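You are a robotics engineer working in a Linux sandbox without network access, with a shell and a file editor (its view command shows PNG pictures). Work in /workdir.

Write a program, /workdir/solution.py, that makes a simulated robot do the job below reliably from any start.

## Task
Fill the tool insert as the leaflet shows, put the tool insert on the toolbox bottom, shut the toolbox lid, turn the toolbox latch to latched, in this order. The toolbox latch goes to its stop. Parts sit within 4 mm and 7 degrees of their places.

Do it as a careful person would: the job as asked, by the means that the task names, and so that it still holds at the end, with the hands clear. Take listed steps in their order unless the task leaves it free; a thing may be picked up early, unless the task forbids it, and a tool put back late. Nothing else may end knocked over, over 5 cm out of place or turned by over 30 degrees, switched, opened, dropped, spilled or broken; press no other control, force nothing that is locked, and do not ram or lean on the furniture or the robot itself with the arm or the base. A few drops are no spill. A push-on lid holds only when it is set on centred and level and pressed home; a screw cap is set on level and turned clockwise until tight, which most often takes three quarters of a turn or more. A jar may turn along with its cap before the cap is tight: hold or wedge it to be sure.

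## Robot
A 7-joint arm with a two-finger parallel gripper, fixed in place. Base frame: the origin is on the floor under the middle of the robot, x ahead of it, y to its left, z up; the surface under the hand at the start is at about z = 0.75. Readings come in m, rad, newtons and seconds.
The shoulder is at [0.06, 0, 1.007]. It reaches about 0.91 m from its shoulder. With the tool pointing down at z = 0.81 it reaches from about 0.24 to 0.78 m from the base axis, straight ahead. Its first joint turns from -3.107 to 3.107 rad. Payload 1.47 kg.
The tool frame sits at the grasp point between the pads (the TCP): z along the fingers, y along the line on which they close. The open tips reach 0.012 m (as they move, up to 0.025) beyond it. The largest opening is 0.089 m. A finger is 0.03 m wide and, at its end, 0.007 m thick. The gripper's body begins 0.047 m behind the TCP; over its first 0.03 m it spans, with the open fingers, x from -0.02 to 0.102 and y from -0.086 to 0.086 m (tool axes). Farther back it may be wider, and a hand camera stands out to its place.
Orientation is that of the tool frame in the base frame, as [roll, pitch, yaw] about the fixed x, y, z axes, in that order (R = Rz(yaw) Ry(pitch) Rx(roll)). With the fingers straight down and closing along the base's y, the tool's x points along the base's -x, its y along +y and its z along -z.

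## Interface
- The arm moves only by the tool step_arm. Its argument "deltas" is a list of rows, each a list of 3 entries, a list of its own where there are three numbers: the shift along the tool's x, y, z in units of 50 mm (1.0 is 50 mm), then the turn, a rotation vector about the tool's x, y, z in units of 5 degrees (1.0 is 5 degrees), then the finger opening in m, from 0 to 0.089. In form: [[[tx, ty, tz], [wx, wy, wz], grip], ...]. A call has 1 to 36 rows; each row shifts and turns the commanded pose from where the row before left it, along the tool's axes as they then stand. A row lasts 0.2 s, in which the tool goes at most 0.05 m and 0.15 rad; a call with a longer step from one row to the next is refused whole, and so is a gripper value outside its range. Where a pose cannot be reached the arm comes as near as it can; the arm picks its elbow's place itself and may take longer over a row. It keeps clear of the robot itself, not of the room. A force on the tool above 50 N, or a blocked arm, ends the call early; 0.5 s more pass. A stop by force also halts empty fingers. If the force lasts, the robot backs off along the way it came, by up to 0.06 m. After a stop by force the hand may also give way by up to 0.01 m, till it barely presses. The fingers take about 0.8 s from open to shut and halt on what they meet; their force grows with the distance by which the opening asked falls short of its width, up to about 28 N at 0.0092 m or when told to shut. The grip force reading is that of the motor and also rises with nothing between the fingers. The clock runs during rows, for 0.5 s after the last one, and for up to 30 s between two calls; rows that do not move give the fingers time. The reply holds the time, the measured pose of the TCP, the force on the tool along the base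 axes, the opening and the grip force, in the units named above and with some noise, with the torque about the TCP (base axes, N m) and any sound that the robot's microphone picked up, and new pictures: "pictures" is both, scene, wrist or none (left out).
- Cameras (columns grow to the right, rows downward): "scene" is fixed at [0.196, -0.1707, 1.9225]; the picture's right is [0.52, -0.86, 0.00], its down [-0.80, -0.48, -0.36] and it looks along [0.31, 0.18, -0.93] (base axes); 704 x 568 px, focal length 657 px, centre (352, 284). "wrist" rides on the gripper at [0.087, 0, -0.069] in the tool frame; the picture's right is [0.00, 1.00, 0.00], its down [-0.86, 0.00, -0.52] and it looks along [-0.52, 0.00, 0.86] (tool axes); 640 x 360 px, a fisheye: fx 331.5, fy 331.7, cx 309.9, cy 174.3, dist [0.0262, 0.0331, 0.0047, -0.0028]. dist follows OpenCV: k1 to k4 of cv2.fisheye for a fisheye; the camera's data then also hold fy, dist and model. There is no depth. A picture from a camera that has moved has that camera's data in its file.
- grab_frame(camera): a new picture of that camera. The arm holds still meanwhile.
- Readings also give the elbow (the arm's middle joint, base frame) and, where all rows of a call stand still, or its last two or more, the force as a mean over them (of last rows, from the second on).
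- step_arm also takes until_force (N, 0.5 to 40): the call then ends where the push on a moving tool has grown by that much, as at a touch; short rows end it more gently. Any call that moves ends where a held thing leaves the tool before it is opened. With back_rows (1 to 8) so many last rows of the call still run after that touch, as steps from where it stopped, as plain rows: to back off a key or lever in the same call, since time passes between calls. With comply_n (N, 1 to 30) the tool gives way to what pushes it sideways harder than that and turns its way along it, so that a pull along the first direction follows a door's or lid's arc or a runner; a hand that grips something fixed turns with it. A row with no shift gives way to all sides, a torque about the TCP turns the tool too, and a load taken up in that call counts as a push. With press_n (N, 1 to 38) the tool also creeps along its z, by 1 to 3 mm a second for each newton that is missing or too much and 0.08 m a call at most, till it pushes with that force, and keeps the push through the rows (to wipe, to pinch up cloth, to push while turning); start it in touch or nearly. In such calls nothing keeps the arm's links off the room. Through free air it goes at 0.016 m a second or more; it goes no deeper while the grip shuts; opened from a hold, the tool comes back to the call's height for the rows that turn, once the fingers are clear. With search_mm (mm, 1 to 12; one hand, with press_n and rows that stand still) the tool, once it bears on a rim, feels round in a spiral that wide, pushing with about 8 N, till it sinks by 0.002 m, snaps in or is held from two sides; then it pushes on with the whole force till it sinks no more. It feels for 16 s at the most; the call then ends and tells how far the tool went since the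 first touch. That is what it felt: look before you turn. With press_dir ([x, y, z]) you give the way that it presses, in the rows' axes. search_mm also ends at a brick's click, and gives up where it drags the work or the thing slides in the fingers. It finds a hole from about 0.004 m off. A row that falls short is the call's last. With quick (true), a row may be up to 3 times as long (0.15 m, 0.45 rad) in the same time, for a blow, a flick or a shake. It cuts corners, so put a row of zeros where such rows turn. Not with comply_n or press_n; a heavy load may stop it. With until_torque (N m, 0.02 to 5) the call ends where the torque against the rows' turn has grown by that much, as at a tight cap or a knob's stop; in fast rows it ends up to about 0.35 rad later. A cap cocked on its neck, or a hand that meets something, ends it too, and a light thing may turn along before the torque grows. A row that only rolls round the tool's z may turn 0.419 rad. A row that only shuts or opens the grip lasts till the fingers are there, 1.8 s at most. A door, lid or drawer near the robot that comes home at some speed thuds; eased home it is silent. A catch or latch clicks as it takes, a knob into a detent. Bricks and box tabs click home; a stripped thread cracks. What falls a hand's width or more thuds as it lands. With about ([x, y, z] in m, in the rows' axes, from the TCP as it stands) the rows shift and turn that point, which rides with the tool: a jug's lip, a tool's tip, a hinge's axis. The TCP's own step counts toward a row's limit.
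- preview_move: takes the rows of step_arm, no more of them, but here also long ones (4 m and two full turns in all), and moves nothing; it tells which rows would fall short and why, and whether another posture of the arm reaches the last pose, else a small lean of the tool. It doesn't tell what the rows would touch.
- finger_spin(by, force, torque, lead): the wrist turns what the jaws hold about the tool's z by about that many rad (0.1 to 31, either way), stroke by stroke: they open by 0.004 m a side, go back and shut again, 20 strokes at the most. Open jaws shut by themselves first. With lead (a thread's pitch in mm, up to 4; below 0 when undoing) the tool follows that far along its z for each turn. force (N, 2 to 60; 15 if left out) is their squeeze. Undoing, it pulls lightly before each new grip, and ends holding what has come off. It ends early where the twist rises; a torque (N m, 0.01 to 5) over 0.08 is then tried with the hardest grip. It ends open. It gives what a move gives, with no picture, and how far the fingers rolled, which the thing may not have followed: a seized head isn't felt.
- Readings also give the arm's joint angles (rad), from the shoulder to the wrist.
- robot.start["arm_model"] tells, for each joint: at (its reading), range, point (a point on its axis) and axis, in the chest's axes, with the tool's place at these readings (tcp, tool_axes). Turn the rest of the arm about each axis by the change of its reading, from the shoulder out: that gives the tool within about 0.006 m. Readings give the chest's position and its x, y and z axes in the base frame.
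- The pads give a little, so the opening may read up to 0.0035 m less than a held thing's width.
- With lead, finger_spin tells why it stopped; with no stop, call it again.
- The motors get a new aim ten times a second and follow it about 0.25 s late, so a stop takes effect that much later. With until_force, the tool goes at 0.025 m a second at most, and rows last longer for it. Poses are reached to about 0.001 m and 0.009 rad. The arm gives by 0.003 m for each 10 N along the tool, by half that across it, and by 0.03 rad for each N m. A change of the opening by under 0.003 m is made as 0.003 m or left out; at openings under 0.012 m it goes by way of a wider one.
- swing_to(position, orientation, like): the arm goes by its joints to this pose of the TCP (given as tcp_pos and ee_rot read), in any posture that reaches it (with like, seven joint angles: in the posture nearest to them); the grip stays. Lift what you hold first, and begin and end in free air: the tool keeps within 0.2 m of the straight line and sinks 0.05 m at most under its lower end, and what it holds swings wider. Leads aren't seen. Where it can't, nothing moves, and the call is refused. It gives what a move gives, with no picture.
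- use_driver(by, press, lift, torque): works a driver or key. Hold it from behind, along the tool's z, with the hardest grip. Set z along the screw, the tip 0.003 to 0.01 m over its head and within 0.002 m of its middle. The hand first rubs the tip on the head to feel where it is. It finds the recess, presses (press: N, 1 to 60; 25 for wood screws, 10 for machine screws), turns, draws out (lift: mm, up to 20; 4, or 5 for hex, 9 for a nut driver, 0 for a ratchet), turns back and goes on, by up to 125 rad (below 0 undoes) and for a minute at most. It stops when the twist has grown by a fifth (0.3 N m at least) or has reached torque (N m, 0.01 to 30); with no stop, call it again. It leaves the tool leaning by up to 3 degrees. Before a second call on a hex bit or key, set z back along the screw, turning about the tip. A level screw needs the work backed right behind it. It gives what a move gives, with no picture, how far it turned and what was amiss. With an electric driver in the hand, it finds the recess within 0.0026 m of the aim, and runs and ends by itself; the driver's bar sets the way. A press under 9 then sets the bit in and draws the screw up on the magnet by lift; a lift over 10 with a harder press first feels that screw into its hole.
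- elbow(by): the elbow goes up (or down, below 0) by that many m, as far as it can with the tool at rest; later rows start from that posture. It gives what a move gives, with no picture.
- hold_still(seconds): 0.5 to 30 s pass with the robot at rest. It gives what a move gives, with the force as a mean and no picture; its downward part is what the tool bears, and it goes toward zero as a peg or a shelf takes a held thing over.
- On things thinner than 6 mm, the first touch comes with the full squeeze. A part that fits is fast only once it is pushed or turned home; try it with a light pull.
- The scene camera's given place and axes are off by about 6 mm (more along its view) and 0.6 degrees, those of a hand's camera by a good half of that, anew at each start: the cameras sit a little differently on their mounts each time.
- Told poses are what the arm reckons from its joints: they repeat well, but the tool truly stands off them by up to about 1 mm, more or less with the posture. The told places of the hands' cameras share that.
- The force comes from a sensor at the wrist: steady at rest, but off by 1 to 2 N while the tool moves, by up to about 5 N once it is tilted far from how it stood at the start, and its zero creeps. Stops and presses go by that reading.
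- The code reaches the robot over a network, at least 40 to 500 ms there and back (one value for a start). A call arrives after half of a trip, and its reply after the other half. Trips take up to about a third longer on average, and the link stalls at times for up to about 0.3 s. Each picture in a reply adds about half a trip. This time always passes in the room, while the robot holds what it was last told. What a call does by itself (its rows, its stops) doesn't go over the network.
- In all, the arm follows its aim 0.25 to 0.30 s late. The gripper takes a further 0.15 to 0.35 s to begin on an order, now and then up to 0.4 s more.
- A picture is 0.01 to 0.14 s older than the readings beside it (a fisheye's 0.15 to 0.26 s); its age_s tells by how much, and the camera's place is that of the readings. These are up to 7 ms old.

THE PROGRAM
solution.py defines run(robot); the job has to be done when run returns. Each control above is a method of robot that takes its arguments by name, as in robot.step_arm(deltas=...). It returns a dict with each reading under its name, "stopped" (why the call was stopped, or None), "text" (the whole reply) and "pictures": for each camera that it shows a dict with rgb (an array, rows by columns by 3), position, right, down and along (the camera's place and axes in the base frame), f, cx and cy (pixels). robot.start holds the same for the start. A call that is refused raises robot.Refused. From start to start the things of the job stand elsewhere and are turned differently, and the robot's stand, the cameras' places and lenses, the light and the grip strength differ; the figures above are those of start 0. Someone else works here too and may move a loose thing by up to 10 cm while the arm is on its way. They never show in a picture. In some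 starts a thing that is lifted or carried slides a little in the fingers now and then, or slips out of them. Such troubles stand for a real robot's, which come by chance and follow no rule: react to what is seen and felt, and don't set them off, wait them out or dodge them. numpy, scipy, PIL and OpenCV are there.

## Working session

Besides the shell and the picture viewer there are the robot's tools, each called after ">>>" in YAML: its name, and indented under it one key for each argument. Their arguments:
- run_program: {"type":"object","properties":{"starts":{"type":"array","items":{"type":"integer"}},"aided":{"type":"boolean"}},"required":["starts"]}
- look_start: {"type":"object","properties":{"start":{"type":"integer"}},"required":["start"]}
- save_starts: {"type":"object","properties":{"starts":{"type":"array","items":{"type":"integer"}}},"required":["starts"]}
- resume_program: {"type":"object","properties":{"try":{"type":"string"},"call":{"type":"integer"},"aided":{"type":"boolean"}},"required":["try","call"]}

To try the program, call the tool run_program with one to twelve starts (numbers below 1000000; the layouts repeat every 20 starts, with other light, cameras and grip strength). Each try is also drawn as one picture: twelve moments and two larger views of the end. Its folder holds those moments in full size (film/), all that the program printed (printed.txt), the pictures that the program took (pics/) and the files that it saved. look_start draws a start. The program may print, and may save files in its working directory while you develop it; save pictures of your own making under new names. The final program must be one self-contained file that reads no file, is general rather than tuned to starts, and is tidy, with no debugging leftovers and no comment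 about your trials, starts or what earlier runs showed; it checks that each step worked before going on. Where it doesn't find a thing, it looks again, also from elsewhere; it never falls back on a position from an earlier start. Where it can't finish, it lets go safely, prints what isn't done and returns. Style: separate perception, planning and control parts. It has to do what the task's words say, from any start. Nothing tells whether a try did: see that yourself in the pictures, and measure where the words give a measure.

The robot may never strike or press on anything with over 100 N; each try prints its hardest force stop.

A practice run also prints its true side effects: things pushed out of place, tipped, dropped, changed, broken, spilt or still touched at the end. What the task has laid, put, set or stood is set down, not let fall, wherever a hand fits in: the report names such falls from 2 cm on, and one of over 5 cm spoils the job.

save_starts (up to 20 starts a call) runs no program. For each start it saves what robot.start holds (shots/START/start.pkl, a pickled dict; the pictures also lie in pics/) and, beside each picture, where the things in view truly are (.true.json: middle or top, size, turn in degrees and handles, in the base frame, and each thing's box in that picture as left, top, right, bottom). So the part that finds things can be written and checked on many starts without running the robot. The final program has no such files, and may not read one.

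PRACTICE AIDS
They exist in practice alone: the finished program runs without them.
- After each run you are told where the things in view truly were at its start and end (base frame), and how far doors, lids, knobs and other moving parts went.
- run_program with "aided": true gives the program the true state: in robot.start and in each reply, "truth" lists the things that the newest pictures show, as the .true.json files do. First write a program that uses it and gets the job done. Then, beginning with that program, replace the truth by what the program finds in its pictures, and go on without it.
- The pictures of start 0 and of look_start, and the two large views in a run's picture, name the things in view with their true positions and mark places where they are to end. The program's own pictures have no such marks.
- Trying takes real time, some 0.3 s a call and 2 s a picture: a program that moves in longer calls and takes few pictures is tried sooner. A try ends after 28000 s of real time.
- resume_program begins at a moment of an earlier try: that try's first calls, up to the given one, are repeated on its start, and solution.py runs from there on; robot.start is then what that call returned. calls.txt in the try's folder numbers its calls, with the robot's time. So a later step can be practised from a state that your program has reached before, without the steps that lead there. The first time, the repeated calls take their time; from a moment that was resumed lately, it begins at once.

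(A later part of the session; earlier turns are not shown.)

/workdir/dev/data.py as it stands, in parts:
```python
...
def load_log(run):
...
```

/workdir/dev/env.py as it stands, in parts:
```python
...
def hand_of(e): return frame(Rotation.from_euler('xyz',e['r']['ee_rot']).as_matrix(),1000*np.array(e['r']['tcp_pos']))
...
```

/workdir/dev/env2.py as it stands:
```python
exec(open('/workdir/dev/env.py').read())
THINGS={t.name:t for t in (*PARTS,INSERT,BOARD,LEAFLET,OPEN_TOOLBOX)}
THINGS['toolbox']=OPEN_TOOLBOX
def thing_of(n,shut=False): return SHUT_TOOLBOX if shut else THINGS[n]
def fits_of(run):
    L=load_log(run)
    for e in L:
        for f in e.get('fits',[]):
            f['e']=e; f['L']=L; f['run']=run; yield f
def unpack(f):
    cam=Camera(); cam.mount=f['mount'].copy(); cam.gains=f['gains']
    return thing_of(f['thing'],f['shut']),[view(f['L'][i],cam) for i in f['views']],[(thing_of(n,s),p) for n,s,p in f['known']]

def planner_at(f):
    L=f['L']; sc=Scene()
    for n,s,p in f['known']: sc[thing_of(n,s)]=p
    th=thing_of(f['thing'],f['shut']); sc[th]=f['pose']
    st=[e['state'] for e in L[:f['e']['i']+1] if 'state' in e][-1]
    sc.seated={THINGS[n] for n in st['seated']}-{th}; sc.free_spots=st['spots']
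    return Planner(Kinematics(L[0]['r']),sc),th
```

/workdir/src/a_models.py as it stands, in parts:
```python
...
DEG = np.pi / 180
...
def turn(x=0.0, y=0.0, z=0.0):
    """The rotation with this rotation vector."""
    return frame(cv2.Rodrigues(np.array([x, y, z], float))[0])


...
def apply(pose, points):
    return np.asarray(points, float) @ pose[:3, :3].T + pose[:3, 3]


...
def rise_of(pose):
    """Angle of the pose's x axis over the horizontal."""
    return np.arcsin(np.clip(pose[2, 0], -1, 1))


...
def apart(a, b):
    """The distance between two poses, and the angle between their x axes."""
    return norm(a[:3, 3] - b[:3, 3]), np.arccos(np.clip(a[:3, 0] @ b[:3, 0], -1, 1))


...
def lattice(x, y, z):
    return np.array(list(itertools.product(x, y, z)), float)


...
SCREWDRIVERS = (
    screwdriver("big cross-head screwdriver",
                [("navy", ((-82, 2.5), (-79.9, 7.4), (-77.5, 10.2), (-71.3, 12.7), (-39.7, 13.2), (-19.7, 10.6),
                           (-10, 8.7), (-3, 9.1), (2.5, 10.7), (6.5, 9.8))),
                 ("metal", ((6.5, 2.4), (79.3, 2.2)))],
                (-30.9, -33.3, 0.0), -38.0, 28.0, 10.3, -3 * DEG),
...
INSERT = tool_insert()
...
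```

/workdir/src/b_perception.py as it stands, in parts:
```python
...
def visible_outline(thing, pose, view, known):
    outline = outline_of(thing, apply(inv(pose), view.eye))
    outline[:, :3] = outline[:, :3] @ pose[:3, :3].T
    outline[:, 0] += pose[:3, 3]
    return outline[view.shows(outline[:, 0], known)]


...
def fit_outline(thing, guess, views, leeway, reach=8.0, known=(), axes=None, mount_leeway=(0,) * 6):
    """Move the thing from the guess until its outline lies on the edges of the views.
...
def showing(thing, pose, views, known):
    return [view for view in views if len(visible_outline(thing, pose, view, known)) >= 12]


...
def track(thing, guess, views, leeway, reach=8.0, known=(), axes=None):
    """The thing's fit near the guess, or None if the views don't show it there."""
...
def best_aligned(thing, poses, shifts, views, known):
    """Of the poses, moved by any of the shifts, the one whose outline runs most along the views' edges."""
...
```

```bash
cd /workdir; sed -n 150,363p src/a_models.py
```

```text
@dataclass(eq=False)
class Thing:
    name: str
    pieces: list
    probes: list = ()       # (colour, weight, points): where its colours are, or with a weight under 0 are not
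    rests: list = (shift(z=TABLE),)     # the ways it can lie, at the base's origin
    marks: list = ()        # (colour, points, tangents, outward): further edges on it
    width: float = 0.0      # how wide it is where the fingers take it
    is_socket: bool = False

    def __post_init__(self):
        self.vertices = np.vstack([piece.vertices for piece in self.pieces])


@dataclass(eq=False)
class Part(Thing):
    """A turned part. Its x axis runs from handle to tip, or from drive end to hex end."""
    profile: np.ndarray = None      # rows of (x, radius)
    seat: np.ndarray = None         # its place in the insert's frame
    grip_at: float = 0.0            # where on the axis the fingers take it

    def radius(self, x):
        return np.interp(x, *self.profile.T)


def turned_pieces(sections):
    ring = np.roll(circle(20), 1, axis=1)
    return [Piece(np.vstack([(x, 0, 0) + r * ring for x, r in ends]), colour)
            for colour, profile in sections for ends in zip(profile, profile[1:])]


def screwdriver(name, sections, seat, grip_at, width, height, rise):
    colour, handle = max(sections, key=lambda section: max(r for _, r in section[1]))
    profile = np.vstack([section[1] for section in sections])
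    along = np.linspace(handle[0][0] + 8, handle[-1][0] - 8, 7)
    beside = np.r_[lattice(along[::2], np.array([-1, 1]) * (width / 2 + 6), [0]), [(profile[0, 0] - 8, 0, 0)]]
    probes = [(colour, 1.0, lattice(along, [0], [0])), (colour, -1.0, beside), ("wood", 0.2, beside),
              ("wood", -0.3, lattice(np.linspace(15, 60, 4), [0], [0])),
              ("wood", 0.3, lattice(np.linspace(25, 60, 2), (-8, 8), [0]))]
    return Part(name, turned_pieces(sections), probes, [axis_pose((0, 0, TABLE + height), 0.0, rise)], profile=profile,
                seat=axis_pose((*seat[:2], 15.0), seat[2]), grip_at=grip_at, width=width)


def socket(colour, size, peg):
    r, sleeve = size / 2 + 2.5, colour.replace("white", "metal")
    sections = [(None, ((-12.5, r - 1), (-10.2, r - 0.4))), (sleeve, ((-10.2, r), (10, r))),
                (None, ((10, r - 0.3), (10.8, r + 0.2), (13, r - 0.45)))]
    ring, axis = np.roll(circle(36), 1, axis=1), np.array([1.0, 0, 0])
    marks = [(edge, x * axis + radius * ring, np.cross(axis, ring), outward) for edge, x, radius, outward in (
        (sleeve, -10.2, r, -axis), (sleeve, -12.5, 0.56 * SQUARE_DRIVE, ring), ("metal", -12.5, r - 1, ring),
        (sleeve, 10, r, axis), (sleeve, 13, 0.525 * size - 0.1, ring), ("metal", 13, r - 0.4, ring))]
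    within, around = lattice((-9, -4, 1), (-r / 2, r / 2), (-r / 2, r / 2)), np.roll(circle(8), 1, axis=1) * (r + 12)
    probes = [(colour, 0.25, within), (colour, -0.3, around), ("wood", 0.1, around)]
    rests = [axis_pose((0, 0, TABLE + 12.5), 0.0, np.pi / 2), shift(z=TABLE + r)]
    return Part(colour + " socket", turned_pieces(sections), probes, rests, marks,
                profile=np.array([(-12.5, r), (12.5, r)]),
                seat=axis_pose((*peg, 13.2), 0.0, np.pi / 2), width=2 * r, is_socket=True)


BOARD_TOP = 9.0
PLATE_TOP = 3.5
SQUARE_DRIVE = 6.35

# The parts in the order of the leaflet. The insert's frame lies in the middle of its plate's
# top, with x toward the pegs.
SCREWDRIVERS = (
    screwdriver("big cross-head screwdriver",
                [("navy", ((-82, 2.5), (-79.9, 7.4), (-77.5, 10.2), (-71.3, 12.7), (-39.7, 13.2), (-19.7, 10.6),
                           (-10, 8.7), (-3, 9.1), (2.5, 10.7), (6.5, 9.8))),
                 ("metal", ((6.5, 2.4), (79.3, 2.2)))],
                (-30.9, -33.3, 0.0), -38.0, 28.0, 10.3, -3 * DEG),
    screwdriver("slim flat screwdriver",
                [("black", ((-68, 2.4), (-66.2, 4.7), (-63.2, 5.6), (-24.1, 5.5), (-17.7, 3.3), (-11.9, 5.4),
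                            (-8.3, 4.5))),
                 ("black", ((-8.3, 1.4), (54.7, 1.4))), ("metal", ((54.7, 1.7), (67.4, 2.0)))],
                (-42.75, 19.0, 0.0), -36.0, 12.0, 5.4, 0.0),
    screwdriver("slim cross-head screwdriver",
                [("orange", ((-67.8, 2.8), (-65.8, 4.9), (-62.9, 5.7), (-24.1, 5.6), (-17.5, 3.4), (-11.9, 5.6),
                             (-8.1, 4.6))),
                 ("metal", ((-8.1, 1.4), (68, 1.3)))],
                (-19.4, 40.5, np.pi), -36.0, 12.0, 5.3, -2.9 * DEG),
    screwdriver("mains tester",
                [("amber", ((-68.9, 2.8), (-66.8, 5.8), (-59.7, 6.1))),
                 ("blue", ((-59.7, 5.6), (-54.8, 7.1), (-20.1, 7.1), (-10.9, 4.5), (-2.4, 6.1), (4.3, 3.6),
                           (49.3, 3), (52.4, 1.5))),
                 ("metal", ((52.4, 1.5), (68.4, 1.3)))],
                (-19.75, -2.8, np.pi), -27.0, 15.0, 6.5, -2.1 * DEG),
)
SLEEVES = {"green": 10, "yellow": 8, "red": 7, "pink": 13, "purple": 12, "white": 11}
SOCKETS = tuple(socket(*sleeve, peg) for sleeve, peg in zip(SLEEVES.items(), itertools.product((69.3, 99.3), (-33, 0, 33))))
PARTS = SCREWDRIVERS + SOCKETS
TESTER = SCREWDRIVERS[3]
PEG_HEIGHT = 11.0

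PLATE = box((-114, 114), (-50.5, 50.5), (-PLATE_TOP, 0))
HANDLE = box((47.3, 59.3), (-16, 16), (42, 60.5))
WALLS = (HANDLE, box((50.5, 55.5), (-16, 16), (0, 42)), box((50.5, 55.5), (-50.5, 50.5), (0, 20)),
         box((-116, -112.3), (-51.5, 51.5), (-4.5, 18)))
CRADLES = {
    "navy": (box((-93, -88), (-50, -16.3), (0, 19.5)), box((13.3, 18.6), (-39.1, -27.4), (0, 20.5))),
    "black": (box((-103, -98), (10, 28), (0, 19)), box((-7.6, -2.4), (14.3, 23.9), (0, 19.6)),
              box((26.6, 29.3), (14.9, 23.2), (0, 16.5))),
    "orange": (box((36.5, 41.7), (31.2, 49.4), (0, 18.6)), box((-58.8, -53.6), (35.4, 45.1), (0, 19.7)),
               box((-92.5, -89.5), (36.3, 44.2), (0, 17))),
    "blue": (box((25.5, 30.5), (-13.7, 7.9), (0, 19.5)), box((-62.7, -57.5), (-9.3, 3.5), (0, 20)),
             box((-93.7, -90.3), (-7, 1.4), (0, 16.8))),
}
INSERT_BOXES = WALLS + sum(CRADLES.values(), ())


def straight_mark(colour, start, end, outward):
    way = np.subtract(end, start)
    return colour, np.linspace(start, end, int(norm(way) / 6) + 2), unit(way), outward


def tool_insert():
    discs = {part.pieces[1].colour: part.seat[:3, 3] * (1, 1, 0) + 0.7 * UP for part in SOCKETS[:5]}
    ring = circle(30)
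    marks = [(colour, centre + 12.5 * ring, np.cross(UP, ring), ring) for colour, centre in discs.items()]
    probes = [(colour, 1.0, centre + 8 * circle(4)) for colour, centre in discs.items()]
    probes.append(("white", 0.5, lattice((-75, -35, 5), (-42, -18, 30), [0.7])))
    pieces = blocks(PLATE, colour="white") + blocks(*WALLS)
    for colour, boxes in CRADLES.items():
        pieces += blocks(*boxes, colour=colour)
    return Thing("tool insert", pieces, probes, [shift(z=TABLE + PLATE_TOP)], marks, width=12.0)


INSERT = tool_insert()

BOARD_SLAB = box((-50, 50), (-65, 65), (0, BOARD_TOP))
BOARD = Thing("board", blocks(BOARD_SLAB, colour="board"),
              [("board", 1.0, lattice((-44, 0, 44), (-59, -20, 20, 59), [BOARD_TOP])),
               ("board", -0.7, np.r_[lattice((-58, 58), (-50, 0, 50), [BOARD_TOP]),
                                     lattice((-35, 0, 35), (-73, 73), [BOARD_TOP])])])

LEAFLET_LEAN = turn(y=-60 * DEG)
LEAFLET_CARD = box((0, 297), (-210, 210), (-1, 1))
LEAFLET = Thing("leaflet", [Piece(apply(LEAFLET_LEAN, corners([LEAFLET_CARD])), "white")],
                [("white", 1.0, apply(LEAFLET_LEAN, lattice((8, 50), np.linspace(-200, 200, 9), [0]))),
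                 ("wood", 2.0, np.r_[lattice([-12], np.linspace(-200, 200, 9), [0]), lattice([0], (-225, 225), [0])])])

# The toolbox's frame lies on the table under the middle of its free bottom, with x toward the hinge.
BOX_FLOOR = 4.0
BOX_BODY = box((-61.8, 80), (-138.4, 138.4), (0, 95))
HINGE = (85.5, 0.0, 95.0)
LATCH_PIVOT = (-65.0, 0.0, 78.0)
LATCH_SWEEP = box((-95, -62), (-14, 14), (50, 105))
LID_OPEN = 120 * DEG
LID_BODY = box((-147.3, -5.5), (-137.3, 137.3), (0, 45))
LID_TAB = box((-154.8, -146), (-16.6, 16.6), (-4, 5))
SHUT_TAB = lattice((-67.5, -66), (-10, -5, 0, 5, 10), [100])
OPEN_TRAY = box((52, 120), (-130, 130), (100, 134))


def lid_pose(angle):
    """The lid's frame, on the hinge, in the toolbox's frame."""
    return shift(*HINGE) @ turn(y=angle)


def shell(*levels):
    """Points round a body with rounded corners, from its (front, back, half width, height) at several levels."""
    return np.vstack([rounded_outline((front, back), (-y, y), z, 11.5) for front, back, y, z in levels])


RIM = shell((-60.5, 80, 138.9, 88.7), (-60.5, 80, 138.9, 95))
TUB = shell((-52.2, 72, 124.9, 0), (-57.5, 77, 133.8, 88.7))
LID = shell((-146.5, 0, 138.9, 0.7), (-139.7, -8.8, 132.9, 29.5), (-127.1, -20.8, 125.7, 40.3))
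ACROSS = np.linspace(-120, 120, 5)
ROUND_THE_BOX = ("wood", 1.0, np.r_[lattice([-85], ACROSS[[0, 1, 3, 4]], [50]), lattice((-40, 20), (-160, 160), [95])])


def open_toolbox():
    lid = lid_pose(LID_OPEN)
    pieces = [Piece(RIM, "black", hollow=True), Piece(apply(lid, LID), "lid"), Piece(apply(lid, corners([LID_TAB])), "lid"),
              *blocks(box((-82, -57), (-20, 20), (44, 84)), box((52, 125), (-142, 142), (95, 134)),
                      box((-57, -52), (-130, 130), (0, 94)),
                      *(box((-55, 76), (side * 128, side * 134), (0, 94)) for side in (1, -1)))]
    probes = [("black", 1.0, lattice((-48, 0, 50), ACROSS, [95])),
              ("lid", 1.5, apply(lid, lattice([-125], ACROSS, [20]))), ROUND_THE_BOX]
    marks = [straight_mark("white", (-48.9, -110, BOX_FLOOR), (-48.9, 110, BOX_FLOOR), (-1, 0, 0))]
    marks += [straight_mark("white", (-40, y, BOX_FLOOR), (58, y, BOX_FLOOR), (0, np.sign(y), 0)) for y in (-124.4, 124.4)]
    return Thing("open toolbox", pieces, probes, marks=marks)


def shut_toolbox():
    pieces = [Piece(RIM, "black"), Piece(TUB, "black"), Piece(apply(lid_pose(0.0), LID), "lid"),
              *blocks(box((-82, -57), (-20, 20), (44, 104)), box((-56, 76), (-130, 130), (0, 3)))]
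    return Thing("shut toolbox", pieces, [("lid", 1.0, lattice((-40, 55), ACROSS, [133])), ROUND_THE_BOX])


OPEN_TOOLBOX, SHUT_TOOLBOX = open_toolbox(), shut_toolbox()

CAMERA_AT = np.array([87.0, 0.0, -69.0])
CAMERA_LOOKS = unit([-0.52, 0.0, 0.86])


def finger_tip(gap):
    """How far the finger tips reach beyond the TCP at this opening."""
    return 25.0 - max(gap / 2 - 6.0, 0.0) ** 2 / 114.0


def finger_boxes(gap):
    tip, inner = finger_tip(gap), gap / 2
    steps = ((7.0, tip), (12.5, tip - 10), (32.0, tip - 37), (52.0, tip - 53))
    return [box((-15.5, 15.5), (side * inner, side * (inner + thick)), (-80, end))
            for thick, end in steps for side in (1, -1)]


def hand_boxes(gap):
    return finger_boxes(gap) + [box((-37, 37), (-51, 51), (-150, -47)),
                                box((30, 106), (-22, 22), (-150, -63)),
                                box((-56, -33), (-20, 20), (-150, -82))]
```

```bash
cd /workdir; python dev/see.py 019_start61 160 176 track_i,check_s,fit_amo yellow; python - <<'E'
exec(open('/workdir/dev/env2.py').read())
L=load_log('019_start61')
for e in L[163:177]:
    r=e['r']; t=[t for t in r.get('truth',[]) if t['name'].startswith('yellow') or '8 mm' in t['name']]
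    print(e['i'],e.get('call') or e.get('name'),np.round(1000*np.array(r['tcp_pos']),1),r['wrist_force'],r['finger_gap'],r['stopped'],r.get('heard'),[(x['centre'],x['tilt']) for x in t])
print(L[170].keys())
E
```

```text
164 track_i True est [ 6.4  0.1 26.9] rise 90 true [ 7.9  0.7 26.8] tilt 0 yaw -147.0 gap 11.5
167 track_i True est [ 6.6  0.1 27.4] rise 89 true [ 7.5 -0.2 27.7] tilt 0 yaw -153.0 gap 11.5
169 track_i True est [ 6.6  0.2 27.5] rise 90 true [ 8.  -0.3 27.3] tilt 1 yaw -153.0 gap 11.5
169 fit_amo True est [ 3.8 -0.1 27.2] rise 69 true [ 8.  -0.3 27.3] tilt 1 yaw -153.0 gap 11.5
174 check_s True est [-32.8  -1.1  86.9] rise 90 true [-25.   -0.9  85.3] tilt 23 yaw -152.0 gap 16.8
163 step_arm [750.6  51.5 797. ] [-0.1, 0.2, -0.1] 0.0115 None None [([0.763, 0.053, 0.772], 0)]
164 step_arm [750.6  51.5 797. ] [-0.3, 0.1, -0.1] 0.0115 None None [([0.763, 0.053, 0.772], 0)]
165 step_arm [751.2  51.9 866.6] [-0.2, 0.2, -0.5] 0.0115 None None [([0.763, 0.054, 0.841], 0)]
166 swing_to [454.3   6.  862.3] [-0.1, 0.4, -0.2] 0.0115 None None [([0.467, 0.006, 0.837], 0)]
167 step_arm [453.9   6.1 862. ] [-0.3, 0.2, -0.4] 0.0115 None None [([0.466, 0.007, 0.836], 0)]
168 step_arm [455.2   6.  817.8] [-0.4, 0.2, -0.2] 0.0115 None None [([0.467, 0.007, 0.792], 1)]
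169 step_arm [455.1   6.  817.8] [-0.3, 0.1, -0.3] 0.0115 None None [([0.467, 0.007, 0.792], 1)]
170 step_arm [448.5   5.9 800.8] [0.0, 0.1, -0.3] 0.0115 None None [([0.469, 0.007, 0.781], 20)]
171 step_arm [448.1   5.8 792.3] [-0.2, 0.1, 0.1] 0.0115 stopped in row 18: the force on the tool changed by as much as was asked; the commanded pose now lies on the row's line, as far along as the tool got None [([0.469, 0.007, 0.772], 20)]
172 step_arm [448.    5.8 792.3] [-0.2, 0.4, -0.3] 0.0168 None None [([0.469, 0.007, 0.772], 20)]
173 step_arm [448.6   5.4 858.7] [-0.3, 0.0, -0.3] 0.0168 None None [([0.469, 0.007, 0.772], 23)]
174 step_arm [448.6   5.3 858.5] [-0.3, 0.2, 0.0] 0.0168 None None [([0.469, 0.007, 0.772], 23)]
175 swing_to [448.8   4.7 869.5] [-0.1, 0.2, 0.0] 0.0168 None None [([0.469, 0.007, 0.772], 23)]
176 swing_to [729.4  39.8 870. ] [-0.1, 0.7, -0.3] 0.0168 None None [([0.469, 0.007, 0.772], 23)]
dict_keys(['call', 'kw', 'r', 'tag', 'i', 'truth'])
```

View /workdir/v/a.png

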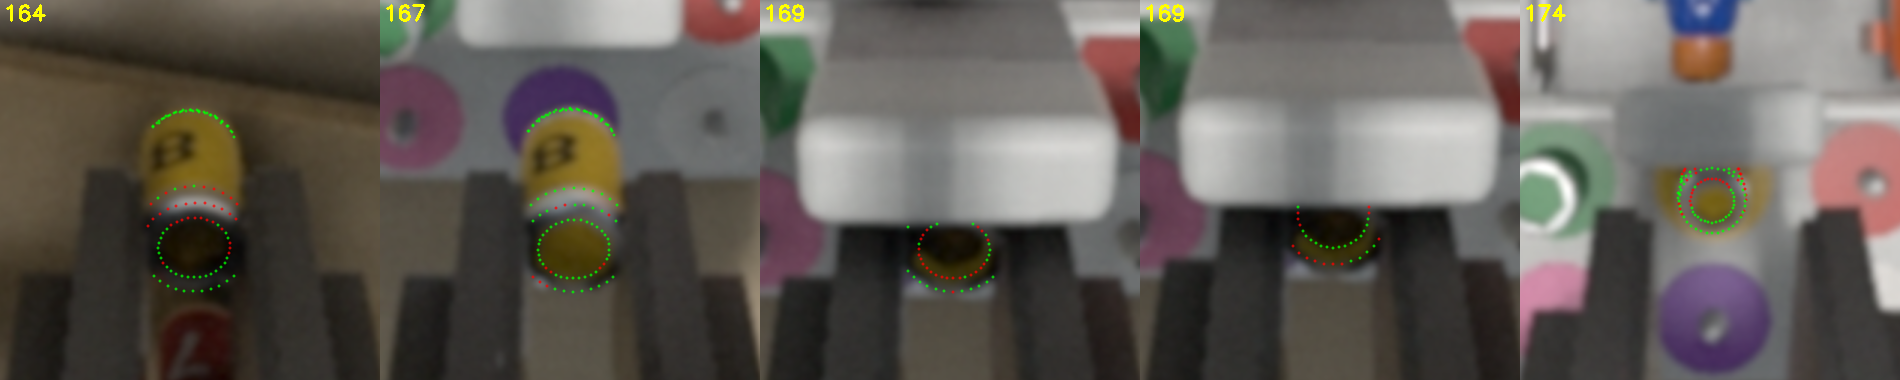

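```bash
cd /workdir; cat > dev/k1.py <<'E'
exec(open('/workdir/dev/env2.py').read())
import collections
R=collections.defaultdict(list)
for run in sys.argv[1:]:
    run=os.path.basename(run.rstrip('/'))
    for f in fits_of(run):
        if f['who']!='check_seat': continue
        th,V,K=unpack(f)
        if not th.is_socket: continue
        V=showing(th,f['guess'],V,K)
        if not V: print(run,f['e']['i'],th.name,'not shown'); continue
        t=[t for t in f['e']['r'].get('truth',[]) if t['name']==NAMES.get(th,th.name)]
        g=fit_outline(th,f['guess'],V,(3,3,1.0,0.25,0.25,0),6,K)
        d,a=apart(g.pose,f['guess'])
        key=(f['e']['tag'][:4],len(V))
        R[key].append((d,a/DEG,100*min(g.support),100*np.mean(g.support),100*np.mean(f['support'])))
        if d>2 or a>5*DEG or np.mean(g.support)<0.7 or (t and t[0]['tilt']>3): print(run[4:],f['e']['i'],key,th.name[:6],'d %.1f a %.1f'%(d,a/DEG),np.round(g.support,2),np.round(f['support'],2),'true tilt',t and t[0]['tilt'],[len(visible_outline(th,g.pose,v,K)) for v in V])
for k in R: print(k,len(R[k]),np.mean(R[k],0),np.std(R[k],0))
E
python dev/k1.py runs/019_start{60,61,65,69,70,71,73,74,76} runs/016_*
```

```text
start61 174 ('put ', 1) yellow d 2.9 a 18.0 [0.77] [0.61] true tilt 23 [99]
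start61 249 ('put ', 1) purple d 0.4 a 4.8 [0.6] [0.79] true tilt 0 [152]
start61 273 ('put ', 1) white  d 0.7 a 3.0 [0.68] [0.7] true tilt 0 [160]
start61 277 ('find', 2) green  d 2.3 a 11.8 [0.72 0.73] [0.87 0.72] true tilt 0 [15, 131]
start61 277 ('find', 2) yellow d 2.4 a 9.4 [0.71 0.86] [0.69 0.6 ] true tilt 22 [69, 75]
start61 277 ('find', 2) red so d 2.6 a 16.2 [0.71 0.55] [0.78 0.5 ] true tilt 0 [128, 21]
start61 277 ('find', 2) pink s d 1.1 a 7.2 [0.71 0.61] [0.77 0.77] true tilt 0 [151, 157]
start61 277 ('find', 2) white  d 0.9 a 1.5 [0.65 0.73] [0.66 0.72] true tilt 0 [155, 156]
start61 285 ('find', 2) green  d 1.6 a 7.4 [0.73 0.72] [0.71 0.75] true tilt 0 [14, 139]
start61 285 ('find', 2) yellow d 2.6 a 9.8 [0.77 0.71] [0.66 0.65] true tilt 22 [66, 76]
start61 285 ('find', 2) pink s d 1.0 a 5.3 [0.77 0.62] [0.72 0.71] true tilt 0 [154, 157]
start61 307 ('put ', 1) green  d 2.8 a 14.2 [0.77] [0.75] true tilt 0 [131]
start61 307 ('put ', 1) yellow d 1.0 a 6.1 [0.64] [0.71] true tilt 25 [56]
start61 307 ('put ', 1) white  d 0.2 a 2.0 [0.69] [0.68] true tilt 0 [139]
start69 330 ('put ', 1) yellow d 0.4 a 5.3 [0.74] [0.58] true tilt 0 [165]
start69 382 ('put ', 1) pink s d 0.9 a 4.5 [0.7] [0.72] true tilt 0 [164]
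start69 410 ('put ', 1) purple d 0.5 a 1.6 [0.69] [0.72] true tilt 0 [159]
start69 432 ('put ', 1) white  d 0.4 a 3.5 [0.65] [0.73] true tilt 0 [153]
start69 466 ('put ', 1) yellow d 2.9 a 14.7 [0.84] [0.86] true tilt 0 [59]
start70 213 ('put ', 1) pink s d 0.0 a 3.8 [0.69] [0.7] true tilt 0 [165]
start71 589 ('put ', 1) green  d 3.0 a 14.8 [0.83] [0.84] true tilt 0 [126]
start73 325 ('put ', 1) white  d 0.4 a 5.1 [0.71] [0.81] true tilt 0 [146]
start74 271 ('put ', 1) pink s d 1.8 a 8.8 [0.68] [0.76] true tilt 0 [163]
start74 323 ('find', 2) green  d 0.6 a 0.7 [0.64 0.75] [0.7  0.76] true tilt 0 [15, 151]
start42 217 ('put ', 1) green  d 0.3 a 2.7 [0.62] [0.69] true tilt 0 [141]
016_start42 240 yellow socket not shown
start42 319 ('put ', 1) pink s d 0.5 a 3.6 [0.7] [0.74] true tilt 0 [159]
start42 462 ('find', 2) green  d 0.4 a 1.4 [0.63 0.73] [0.63 0.74] true tilt 0 [63, 151]
start43 198 ('put ', 1) yellow d 0.6 a 6.3 [0.85] [0.87] true tilt 0 [165]
start43 242 ('put ', 1) pink s d 0.6 a 1.1 [0.64] [0.66] true tilt 0 [162]
start44 178 ('put ', 1) yellow d 2.6 a 11.4 [0.79] [0.68] true tilt 0 [151]
start44 438 ('put ', 1) white  d 0.6 a 2.6 [0.69] [0.66] true tilt 0 [154]
start44 442 ('find', 2) green  d 2.2 a 11.5 [0.75 0.7 ] [0.77 0.71] true tilt 0 [31, 133]
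start46 256 ('put ', 1) pink s d 2.0 a 12.1 [0.7] [0.79] true tilt 0 [165]
016_start48 175 yellow socket not shown
start48 307 ('find', 2) green  d 2.0 a 11.9 [0.68 0.56] [0.76 0.64] true tilt 0 [19, 133]
start57 292 ('put ', 1) pink s d 2.9 a 13.7 [0.66] [0.69] true tilt 0 [153]
start57 344 ('find', 2) green  d 0.7 a 1.1 [0.61 0.72] [0.61 0.72] true tilt 0 [21, 151]
('put ', 1) 154 [ 0.62  2.8  80.85 80.85 80.41] [0.56 2.86 7.47 7.47 7.46]
('find', 2) 164 [ 0.42  1.58 80.18 84.23 84.17] [0.43 2.24 8.05 6.51 6.3 ]
('find', 1) 10 [ 0.4   0.46 83.37 83.37 83.37] [0.13 0.28 4.76 4.76 5.04]
```

```bash
cd /workdir; cat > dev/k2.py <<'E'
exec(open('/workdir/dev/env2.py').read())
# every lifted in-hand view: no-change hypothesis against the search, with truth
for run in sys.argv[1:]:
    run=os.path.basename(run.rstrip('/')); seen=set()
    for f in fits_of(run):
        if f['who'] not in ('check_hold','track_in_hand') or f['e']['tag'].startswith('take') or f['e']['i'] in seen: continue
        seen.add(f['e']['i'])
        th,V,K=unpack(f); H=hand_of(f['e']); t=[t for t in f['e']['r'].get('truth',[]) if t['name']==NAMES.get(th,th.name)]
        if not t: continue
        pose,pads,v=f['guess'],f['axes'],V[0]
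        share=len(visible_outline(th,pose,v,K))/max(1,len(visible_outline(th,pose,v,())))
        def fit(g,reach,sink): return track(th,g,[v],(0.3,0.4,sink,0.01,0.02,0.02),reach,K,pads)
        def among(turns,slides,sink):
            poses=[pads@turn(*a*DEG)@inv(pads)@pose for a in turns]
            return fit(best_aligned(th,poses,np.outer(slides,pads[:3,2]),[v],K),4,sink)
        a=fit(pose,6,0.3)
        if th in SCREWDRIVERS: a=max(filter(None,[a,among(lattice([0],[0],np.arange(-3,3.1,.5)),[0],0.3)]),key=lambda g:g.support[0],default=None)
        tip,slide=(10,6) if th in SCREWDRIVERS else (30,15)
        b=among(lattice([0],np.linspace(-tip,tip,21),[0]),np.arange(0,slide,0.5),1.0)
        c=1000*np.array(t[0]['centre'])
        def show(p):
            r=abs(rise_of(p)/DEG); return 'e %.1f t %2.0f'%(norm(apply(p,(0,0,28.5*(th is INSERT)))-c),90-r if th.is_socket else r)
        sa,sb=[g.support[0] if g else 0 for g in (a,b)]
        e0=norm(apply(a.pose if a else pose,(0,0,28.5*(th is INSERT)))-c)
        if sb>sa+0.04 or e0>3 or share<0.6: print(run[4:],f['e']['i'],th.name[:10],'vis %.2f'%share,'| stay %.2f'%sa,show(a.pose if a else pose),'| moved %.2f'%sb,b and show(b.pose),'| true tilt',t[0]['tilt'])
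E
python dev/k2.py runs/019_start{60,61,65,69,70,71,73,74,76} > /tmp/k2a.txt & python dev/k2.py runs/016_* > /tmp/k2b.txt; wait; cat /tmp/k2a.txt /tmp/k2b.txt
```

```text
start60 61 slim flat  vis 1.00 | stay 0.66 e 1.6 t  0 | moved 0.81 e 6.0 t  7 | true tilt 15
start60 113 mains test vis 0.38 | stay 0.88 e 1.8 t  0 | moved 0.83 e 2.1 t  1 | true tilt 0
start60 205 pink socke vis 1.00 | stay 0.71 e 0.6 t  0 | moved 0.76 e 0.8 t  1 | true tilt 1
start60 285 tool inser vis 0.73 | stay 0.55 e 3.3 t  1 | moved 0.78 e 1.1 t  1 | true tilt 1
start61 79 slim flat  vis 1.00 | stay 0.00 e 1.1 t  0 | moved 0.68 e 7.5 t  9 | true tilt 24
start61 169 yellow soc vis 0.38 | stay 0.52 e 1.5 t  0 | moved 0.55 e 1.1 t 12 | true tilt 1
start61 216 pink socke vis 1.00 | stay 0.65 e 1.2 t  2 | moved 0.74 e 1.3 t  4 | true tilt 0
start65 47 big cross- vis 1.00 | stay 0.89 e 3.7 t  1 | moved 0.56 e 7.1 t  6 | true tilt 1
start65 137 mains test vis 1.00 | stay 0.73 e 1.6 t  1 | moved 0.78 e 1.5 t  1 | true tilt 0
start65 139 mains test vis 0.53 | stay 0.79 e 1.1 t  0 | moved 0.83 e 0.8 t  0 | true tilt 0
start65 163 green sock vis 1.00 | stay 0.85 e 3.4 t  1 | moved 0.85 e 3.3 t  1 | true tilt 1
start65 166 green sock vis 0.77 | stay 0.92 e 3.3 t  0 | moved 0.89 e 3.4 t  2 | true tilt 2
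start65 235 pink socke vis 1.00 | stay 0.76 e 1.3 t  2 | moved 0.82 e 1.5 t  3 | true tilt 1
start69 115 mains test vis 0.56 | stay 0.85 e 3.1 t  0 | moved 0.84 e 3.0 t  0 | true tilt 1
start69 118 mains test vis 0.13 | stay 0.72 e 2.4 t  1 | moved 0.67 e 2.5 t  1 | true tilt 1
start69 127 mains test vis 1.00 | stay 0.87 e 3.6 t  0 | moved 0.90 e 3.2 t  0 | true tilt 1
start69 129 mains test vis 0.54 | stay 0.85 e 3.0 t  0 | moved 0.84 e 2.9 t  0 | true tilt 1
start69 132 mains test vis 0.14 | stay 0.73 e 2.9 t  1 | moved 0.00 None | true tilt 1
start69 164 mains test vis 0.82 | stay 0.94 e 3.6 t  0 | moved 0.95 e 3.4 t  1 | true tilt 0
start69 325 yellow soc vis 1.00 | stay 0.84 e 1.9 t  0 | moved 0.92 e 1.6 t  2 | true tilt 1
start70 65 slim flat  vis 1.00 | stay 0.57 e 0.9 t  1 | moved 0.62 e 3.3 t  2 | true tilt 0
start70 113 mains test vis 0.52 | stay 0.87 e 1.5 t  0 | moved 0.86 e 1.6 t  0 | true tilt 0
start71 123 mains test vis 0.58 | stay 0.86 e 1.6 t  1 | moved 0.80 e 1.3 t  1 | true tilt 11
start74 292 purple soc vis 1.00 | stay 0.84 e 2.3 t  0 | moved 0.92 e 2.0 t  1 | true tilt 1
start76 117 mains test vis 0.57 | stay 0.88 e 0.5 t  0 | moved 0.91 e 0.6 t  1 | true tilt 1
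start76 201 red socket vis 1.00 | stay 0.72 e 0.9 t  1 | moved 0.77 e 0.8 t  1 | true tilt 0
start42 190 mains test vis 0.54 | stay 0.91 e 1.8 t  0 | moved 0.91 e 1.7 t  0 | true tilt 0
start42 235 yellow soc vis 0.45 | stay 0.78 e 1.5 t  0 | moved 0.75 e 2.9 t 15 | true tilt 2
start42 312 pink socke vis 1.00 | stay 0.71 e 1.0 t  2 | moved 0.76 e 1.8 t  4 | true tilt 1
start42 338 purple soc vis 1.00 | stay 0.00 e 10.9 t 90 | moved 0.65 e 0.9 t 61 | true tilt 63
start42 340 purple soc vis 1.00 | stay 0.00 e 10.8 t 90 | moved 0.67 e 1.2 t 63 | true tilt 63
start42 345 purple soc vis 1.00 | stay 0.00 e 10.1 t 90 | moved 0.00 None | true tilt 67
start42 347 purple soc vis 1.00 | stay 0.00 e 10.4 t 90 | moved 0.00 None | true tilt 67
start42 352 purple soc vis 1.00 | stay 0.00 e 9.8 t 90 | moved 0.00 None | true tilt 67
start42 354 purple soc vis 1.00 | stay 0.00 e 10.5 t 90 | moved 0.51 e 3.9 t 60 | true tilt 67
start42 359 purple soc vis 1.00 | stay 0.00 e 10.3 t 90 | moved 0.00 None | true tilt 67
start42 361 purple soc vis 1.00 | stay 0.00 e 10.6 t 90 | moved 0.00 None | true tilt 67
start42 366 purple soc vis 1.00 | stay 0.00 e 10.0 t 90 | moved 0.00 None | true tilt 67
start42 368 purple soc vis 1.00 | stay 0.00 e 9.6 t 90 | moved 0.00 None | true tilt 67
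start42 373 purple soc vis 1.00 | stay 0.00 e 9.7 t 90 | moved 0.00 None | true tilt 67
start42 375 purple soc vis 1.00 | stay 0.00 e 9.7 t 90 | moved 0.00 None | true tilt 67
start42 449 white sock vis 1.00 | stay 0.72 e 1.0 t  2 | moved 0.82 e 1.2 t  4 | true tilt 0
start43 72 slim flat  vis 1.00 | stay 0.65 e 3.0 t  0 | moved 0.90 e 3.9 t  2 | true tilt 23
start43 117 slim cross vis 1.00 | stay 0.86 e 1.1 t  2 | moved 0.92 e 1.3 t  3 | true tilt 15
start43 145 mains test vis 0.55 | stay 0.93 e 0.7 t  0 | moved 0.94 e 1.0 t  0 | true tilt 0
start43 169 green sock vis 1.00 | stay 0.93 e 0.2 t  1 | moved 0.98 e 0.4 t  2 | true tilt 1
start43 279 white sock vis 1.00 | stay 0.68 e 1.8 t  2 | moved 0.74 e 1.7 t  3 | true tilt 1
start44 145 green sock vis 1.00 | stay 0.00 e 3.4 t  0 | moved 0.73 e 2.7 t  1 | true tilt 0
start44 245 purple soc vis 1.00 | stay 0.74 e 1.3 t  0 | moved 0.88 e 1.4 t  2 | true tilt 2
start44 259 purple soc vis 1.00 | stay 0.00 e 9.0 t  0 | moved 0.92 e 1.6 t  1 | true tilt 1
start44 261 purple soc vis 1.00 | stay 0.00 e 9.3 t  0 | moved 0.91 e 2.0 t  1 | true tilt 1
start44 293 purple soc vis 1.00 | stay 0.55 e 3.8 t 90 | moved 0.66 e 5.5 t 88 | true tilt 90
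start44 295 purple soc vis 1.00 | stay 0.56 e 5.1 t 90 | moved 0.60 e 8.6 t 75 | true tilt 93
start44 361 purple soc vis 1.00 | stay 0.67 e 4.9 t 89 | moved 0.73 e 2.4 t 86 | true tilt 91
start46 69 slim flat  vis 1.00 | stay 0.75 e 3.8 t  1 | moved 0.81 e 4.9 t  4 | true tilt 19
start46 130 mains test vis 0.54 | stay 0.85 e 1.6 t  0 | moved 0.85 e 1.5 t  0 | true tilt 29
start46 297 white sock vis 1.00 | stay 0.79 e 1.3 t  1 | moved 0.85 e 1.2 t  3 | true tilt 0
start48 109 mains test vis 0.55 | stay 0.92 e 1.3 t  0 | moved 0.92 e 1.2 t  0 | true tilt 1
start48 133 green sock vis 1.00 | stay 0.80 e 1.1 t  0 | moved 0.84 e 1.1 t  2 | true tilt 1
start48 168 yellow soc vis 1.00 | stay 0.89 e 1.3 t  2 | moved 0.96 e 1.3 t  3 | true tilt 0
start48 170 yellow soc vis 0.45 | stay 0.63 e 2.3 t  1 | moved 0.60 e 1.8 t  9 | true tilt 2
start57 196 mains test vis 0.53 | stay 0.92 e 1.6 t  0 | moved 0.90 e 1.6 t  0 | true tilt 15
start58 170 mains test vis 0.56 | stay 0.94 e 1.9 t  0 | moved 0.93 e 2.0 t  0 | true tilt 0
start58 317 white sock vis 1.00 | stay 0.71 e 1.5 t  1 | moved 0.76 e 1.3 t  2 | true tilt 0
start59 133 mains test vis 0.52 | stay 0.90 e 1.9 t  0 | moved 0.88 e 1.6 t  0 | true tilt 0
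start59 261 pink socke vis 1.00 | stay 0.00 e 3.6 t 90 | moved 0.66 e 1.9 t 89 | true tilt 89
start59 290 pink socke vis 1.00 | stay 0.82 e 4.4 t  1 | moved 0.79 e 4.5 t  3 | true tilt 1
start59 311 pink socke vis 1.00 | stay 0.72 e 3.2 t  0 | moved 0.70 e 3.3 t  0 | true tilt 2
```

```bash
cd /workdir; sed -i 's/(3,3,1.0,0.25,0.25,0),6,K)/(3,3,4,0,0,0),6,K)/; s/if d>2 or a>5\*DEG or np.mean(g.support)<0.7 or/if d>1.4 or/' dev/k1.py; python dev/k1.py runs/019_start{60,61,65,69,70,71,73,74,76} runs/016_*; grep -n -A6 "^def hand_pose" src/a_models.py
```

```text
start60 142 ('put ', 1) green  d 3.2 a 0.0 [0.92] [0.92] true tilt 0 [165]
start60 164 ('put ', 1) yellow d 2.3 a 0.0 [0.86] [0.85] true tilt 0 [162]
start60 188 ('put ', 1) red so d 3.4 a 0.0 [0.86] [0.83] true tilt 0 [161]
start60 210 ('put ', 1) pink s d 5.4 a 0.0 [0.77] [0.76] true tilt 0 [165]
start60 260 ('put ', 1) white  d 3.3 a 0.0 [0.68] [0.7] true tilt 0 [163]
start60 265 ('find', 1) red so d 1.7 a 0.0 [0.92] [0.93] true tilt 0 [148]
start60 294 ('put ', 1) green  d 1.7 a 0.0 [0.85] [0.86] true tilt 0 [131]
start60 294 ('put ', 1) pink s d 1.5 a 0.0 [0.79] [0.79] true tilt 0 [142]
start61 174 ('put ', 1) yellow d 0.7 a 0.0 [0.64] [0.61] true tilt 23 [105]
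start61 199 ('put ', 1) red so d 6.3 a 0.0 [0.74] [0.73] true tilt 0 [161]
start61 223 ('put ', 1) pink s d 4.5 a 0.0 [0.79] [0.77] true tilt 0 [165]
start61 273 ('put ', 1) white  d 6.8 a 0.0 [0.74] [0.7] true tilt 0 [161]
start61 277 ('find', 2) yellow d 4.6 a 0.0 [0.68 0.59] [0.69 0.6 ] true tilt 22 [71, 77]
start61 285 ('find', 2) yellow d 4.0 a 0.0 [0.65 0.66] [0.66 0.65] true tilt 22 [71, 81]
start61 307 ('put ', 1) yellow d 1.3 a 0.0 [0.75] [0.71] true tilt 25 [49]
start65 170 ('put ', 1) green  d 1.8 a 0.0 [0.84] [0.85] true tilt 0 [164]
start65 242 ('put ', 1) pink s d 1.7 a 0.0 [0.68] [0.72] true tilt 0 [163]
start65 369 ('put ', 1) white  d 1.7 a 0.0 [0.71] [0.71] true tilt 0 [160]
start65 404 ('put ', 1) green  d 1.8 a 0.0 [0.95] [0.94] true tilt 0 [131]
start69 190 ('put ', 1) green  d 1.7 a 0.0 [0.9] [0.83] true tilt 0 [164]
start69 330 ('put ', 1) yellow d 4.8 a 0.0 [0.8] [0.58] true tilt 0 [163]
start69 354 ('put ', 1) red so d 3.7 a 0.0 [0.89] [0.8] true tilt 0 [161]
start69 382 ('put ', 1) pink s d 6.4 a 0.0 [0.7] [0.72] true tilt 0 [163]
start69 432 ('put ', 1) white  d 2.7 a 0.0 [0.74] [0.73] true tilt 0 [158]
start69 466 ('put ', 1) green  d 1.7 a 0.0 [0.86] [0.84] true tilt 0 [131]
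start69 466 ('put ', 1) red so d 1.6 a 0.0 [0.8] [0.78] true tilt 0 [129]
start70 141 ('put ', 1) green  d 4.4 a 0.0 [0.83] [0.81] true tilt 0 [166]
start70 165 ('put ', 1) yellow d 1.7 a 0.0 [0.77] [0.84] true tilt 0 [162]
start70 189 ('put ', 1) red so d 5.8 a 0.0 [0.86] [0.81] true tilt 0 [162]
start70 213 ('put ', 1) pink s d 3.4 a 0.0 [0.67] [0.7] true tilt 0 [165]
start70 290 ('put ', 1) green  d 1.7 a 0.0 [0.83] [0.82] true tilt 0 [132]
start70 290 ('put ', 1) red so d 2.2 a 0.0 [0.84] [0.84] true tilt 0 [129]
start70 290 ('put ', 1) pink s d 1.9 a 0.0 [0.79] [0.78] true tilt 0 [135]
start71 154 ('put ', 1) green  d 4.5 a 0.0 [0.83] [0.79] true tilt 0 [164]
start71 448 ('put ', 1) yellow d 3.8 a 0.0 [0.78] [0.68] true tilt 0 [161]
start71 476 ('put ', 1) red so d 1.6 a 0.0 [0.78] [0.79] true tilt 0 [140]
start71 504 ('put ', 1) pink s d 5.2 a 0.0 [0.7] [0.71] true tilt 0 [162]
start71 558 ('find', 2) green  d 1.5 a 0.0 [0.67 0.89] [0.7  0.89] true tilt 0 [30, 142]
start71 589 ('put ', 1) green  d 1.8 a 0.0 [0.85] [0.84] true tilt 0 [132]
start71 589 ('put ', 1) pink s d 1.6 a 0.0 [0.77] [0.77] true tilt 0 [141]
start73 148 ('put ', 1) green  d 2.8 a 0.0 [0.82] [0.87] true tilt 0 [165]
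start73 175 ('put ', 1) yellow d 2.6 a 0.0 [0.76] [0.77] true tilt 0 [162]
start73 199 ('put ', 1) red so d 4.6 a 0.0 [0.85] [0.81] true tilt 0 [161]
start73 223 ('put ', 1) pink s d 3.5 a 0.0 [0.69] [0.68] true tilt 0 [164]
start73 286 ('put ', 1) white  d 1.7 a 0.0 [0.87] [0.88] true tilt 0 [156]
start73 325 ('put ', 1) red so d 1.7 a 0.0 [0.91] [0.9] true tilt 0 [129]
start74 249 ('put ', 1) red so d 6.0 a 0.0 [0.93] [0.87] true tilt 0 [161]
start74 271 ('put ', 1) pink s d 5.6 a 0.0 [0.79] [0.76] true tilt 0 [163]
start74 297 ('put ', 1) purple d 4.2 a 0.0 [0.85] [0.85] true tilt 0 [162]
start74 323 ('find', 2) green  d 1.8 a 0.0 [0.8  0.74] [0.7  0.76] true tilt 0 [15, 141]
start76 186 ('put ', 1) yellow d 4.5 a 0.0 [0.77] [0.78] true tilt 0 [163]
start76 208 ('put ', 1) red so d 6.4 a 0.0 [0.91] [0.84] true tilt 0 [161]
start76 232 ('put ', 1) pink s d 4.2 a 0.0 [0.83] [0.84] true tilt 0 [164]
start76 280 ('find', 2) green  d 1.8 a 0.0 [0.57 0.83] [0.87 0.84] true tilt 0 [24, 140]
start76 288 ('find', 2) green  d 1.6 a 0.0 [0.85 0.84] [0.85 0.84] true tilt 0 [25, 140]
start76 296 ('find', 2) green  d 1.7 a 0.0 [0.81 0.82] [0.83 0.83] true tilt 0 [27, 139]
start76 306 ('find', 2) green  d 1.7 a 0.0 [0.67 0.85] [0.71 0.85] true tilt 0 [21, 139]
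start76 314 ('find', 2) green  d 1.8 a 0.0 [0.88 0.83] [0.85 0.83] true tilt 0 [27, 138]
start76 337 ('put ', 1) green  d 2.3 a 0.0 [0.87] [0.86] true tilt 0 [131]
016_start42 240 yellow socket not shown
start43 174 ('put ', 1) green  d 2.9 a 0.0 [0.86] [0.8] true tilt 0 [164]
start43 198 ('put ', 1) yellow d 4.1 a 0.0 [0.9] [0.87] true tilt 0 [163]
start43 220 ('put ', 1) red so d 2.4 a 0.0 [0.79] [0.78] true tilt 0 [160]
start44 152 ('put ', 1) green  d 4.6 a 0.0 [0.88] [0.83] true tilt 0 [162]
start44 178 ('put ', 1) yellow d 3.9 a 0.0 [0.75] [0.68] true tilt 0 [161]
start44 200 ('put ', 1) red so d 4.0 a 0.0 [0.8] [0.86] true tilt 0 [142]
start44 226 ('put ', 1) pink s d 5.1 a 0.0 [0.82] [0.81] true tilt 0 [163]
start44 442 ('find', 1) red so d 2.2 a 0.0 [0.87] [0.88] true tilt 0 [147]
start46 230 ('put ', 1) red so d 5.5 a 0.0 [0.9] [0.85] true tilt 0 [159]
start46 256 ('put ', 1) pink s d 6.1 a 0.0 [0.84] [0.79] true tilt 0 [163]
start46 308 ('find', 2) green  d 1.8 a 0.0 [0.89 0.85] [0.89 0.84] true tilt 0 [27, 136]
start48 138 ('put ', 1) green  d 5.0 a 0.0 [0.76] [0.74] true tilt 0 [166]
016_start48 175 yellow socket not shown
start48 254 ('put ', 1) pink s d 1.6 a 0.0 [0.69] [0.69] true tilt 0 [159]
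start48 307 ('find', 2) green  d 1.5 a 0.0 [0.67 0.63] [0.76 0.64] true tilt 0 [21, 150]
start48 307 ('find', 1) red so d 1.6 a 0.0 [0.76] [0.76] true tilt 0 [148]
start57 224 ('put ', 1) green  d 3.3 a 0.0 [0.8] [0.82] true tilt 0 [166]
start57 270 ('put ', 1) red so d 5.8 a 0.0 [0.8] [0.72] true tilt 0 [161]
start57 292 ('put ', 1) pink s d 5.5 a 0.0 [0.67] [0.69] true tilt 0 [164]
start57 339 ('put ', 1) white  d 3.2 a 0.0 [0.81] [0.89] true tilt 0 [162]
start57 344 ('find', 2) green  d 1.8 a 0.0 [0.75 0.74] [0.61 0.72] true tilt 0 [21, 151]
start58 202 ('put ', 1) green  d 2.6 a 0.0 [0.93] [0.93] true tilt 0 [165]
start58 257 ('put ', 1) red so d 2.6 a 0.0 [0.84] [0.82] true tilt 0 [160]
start58 280 ('put ', 1) pink s d 6.3 a 0.0 [0.79] [0.75] true tilt 0 [164]
start59 161 ('put ', 1) green  d 3.2 a 0.0 [0.81] [0.8] true tilt 0 [166]
start59 183 ('put ', 1) yellow d 4.1 a 0.0 [0.82] [0.79] true tilt 0 [164]
start59 205 ('put ', 1) red so d 5.7 a 0.0 [0.85] [0.79] true tilt 0 [162]
start59 316 ('put ', 1) pink s d 4.8 a 0.0 [0.8] [0.84] true tilt 0 [166]
('put ', 1) 154 [ 2.01  0.   80.82 80.82 80.41] [1.82 0.   7.53 7.53 7.46]
('find', 2) 164 [ 0.62  0.   80.11 83.95 84.17] [0.55 0.   8.07 6.34 6.3 ]
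('find', 1) 10 [ 0.95  0.   83.3  83.3  83.37] [0.59 0.   4.68 4.68 5.04]
87:def hand_pose(heading=0.0, pitch=0.0, roll=0.0):
88-    """Fingers down with the camera toward the heading; pitch swings the fingers that way."""
89-    return turn(z=heading) @ turn(x=roll) @ turn(y=-pitch) @ np.diag([1.0, -1.0, -1.0, 1.0])
90-
91-
92-def box(x, y, z):
93-    """An axis-aligned box as its lower and upper corner."""
```

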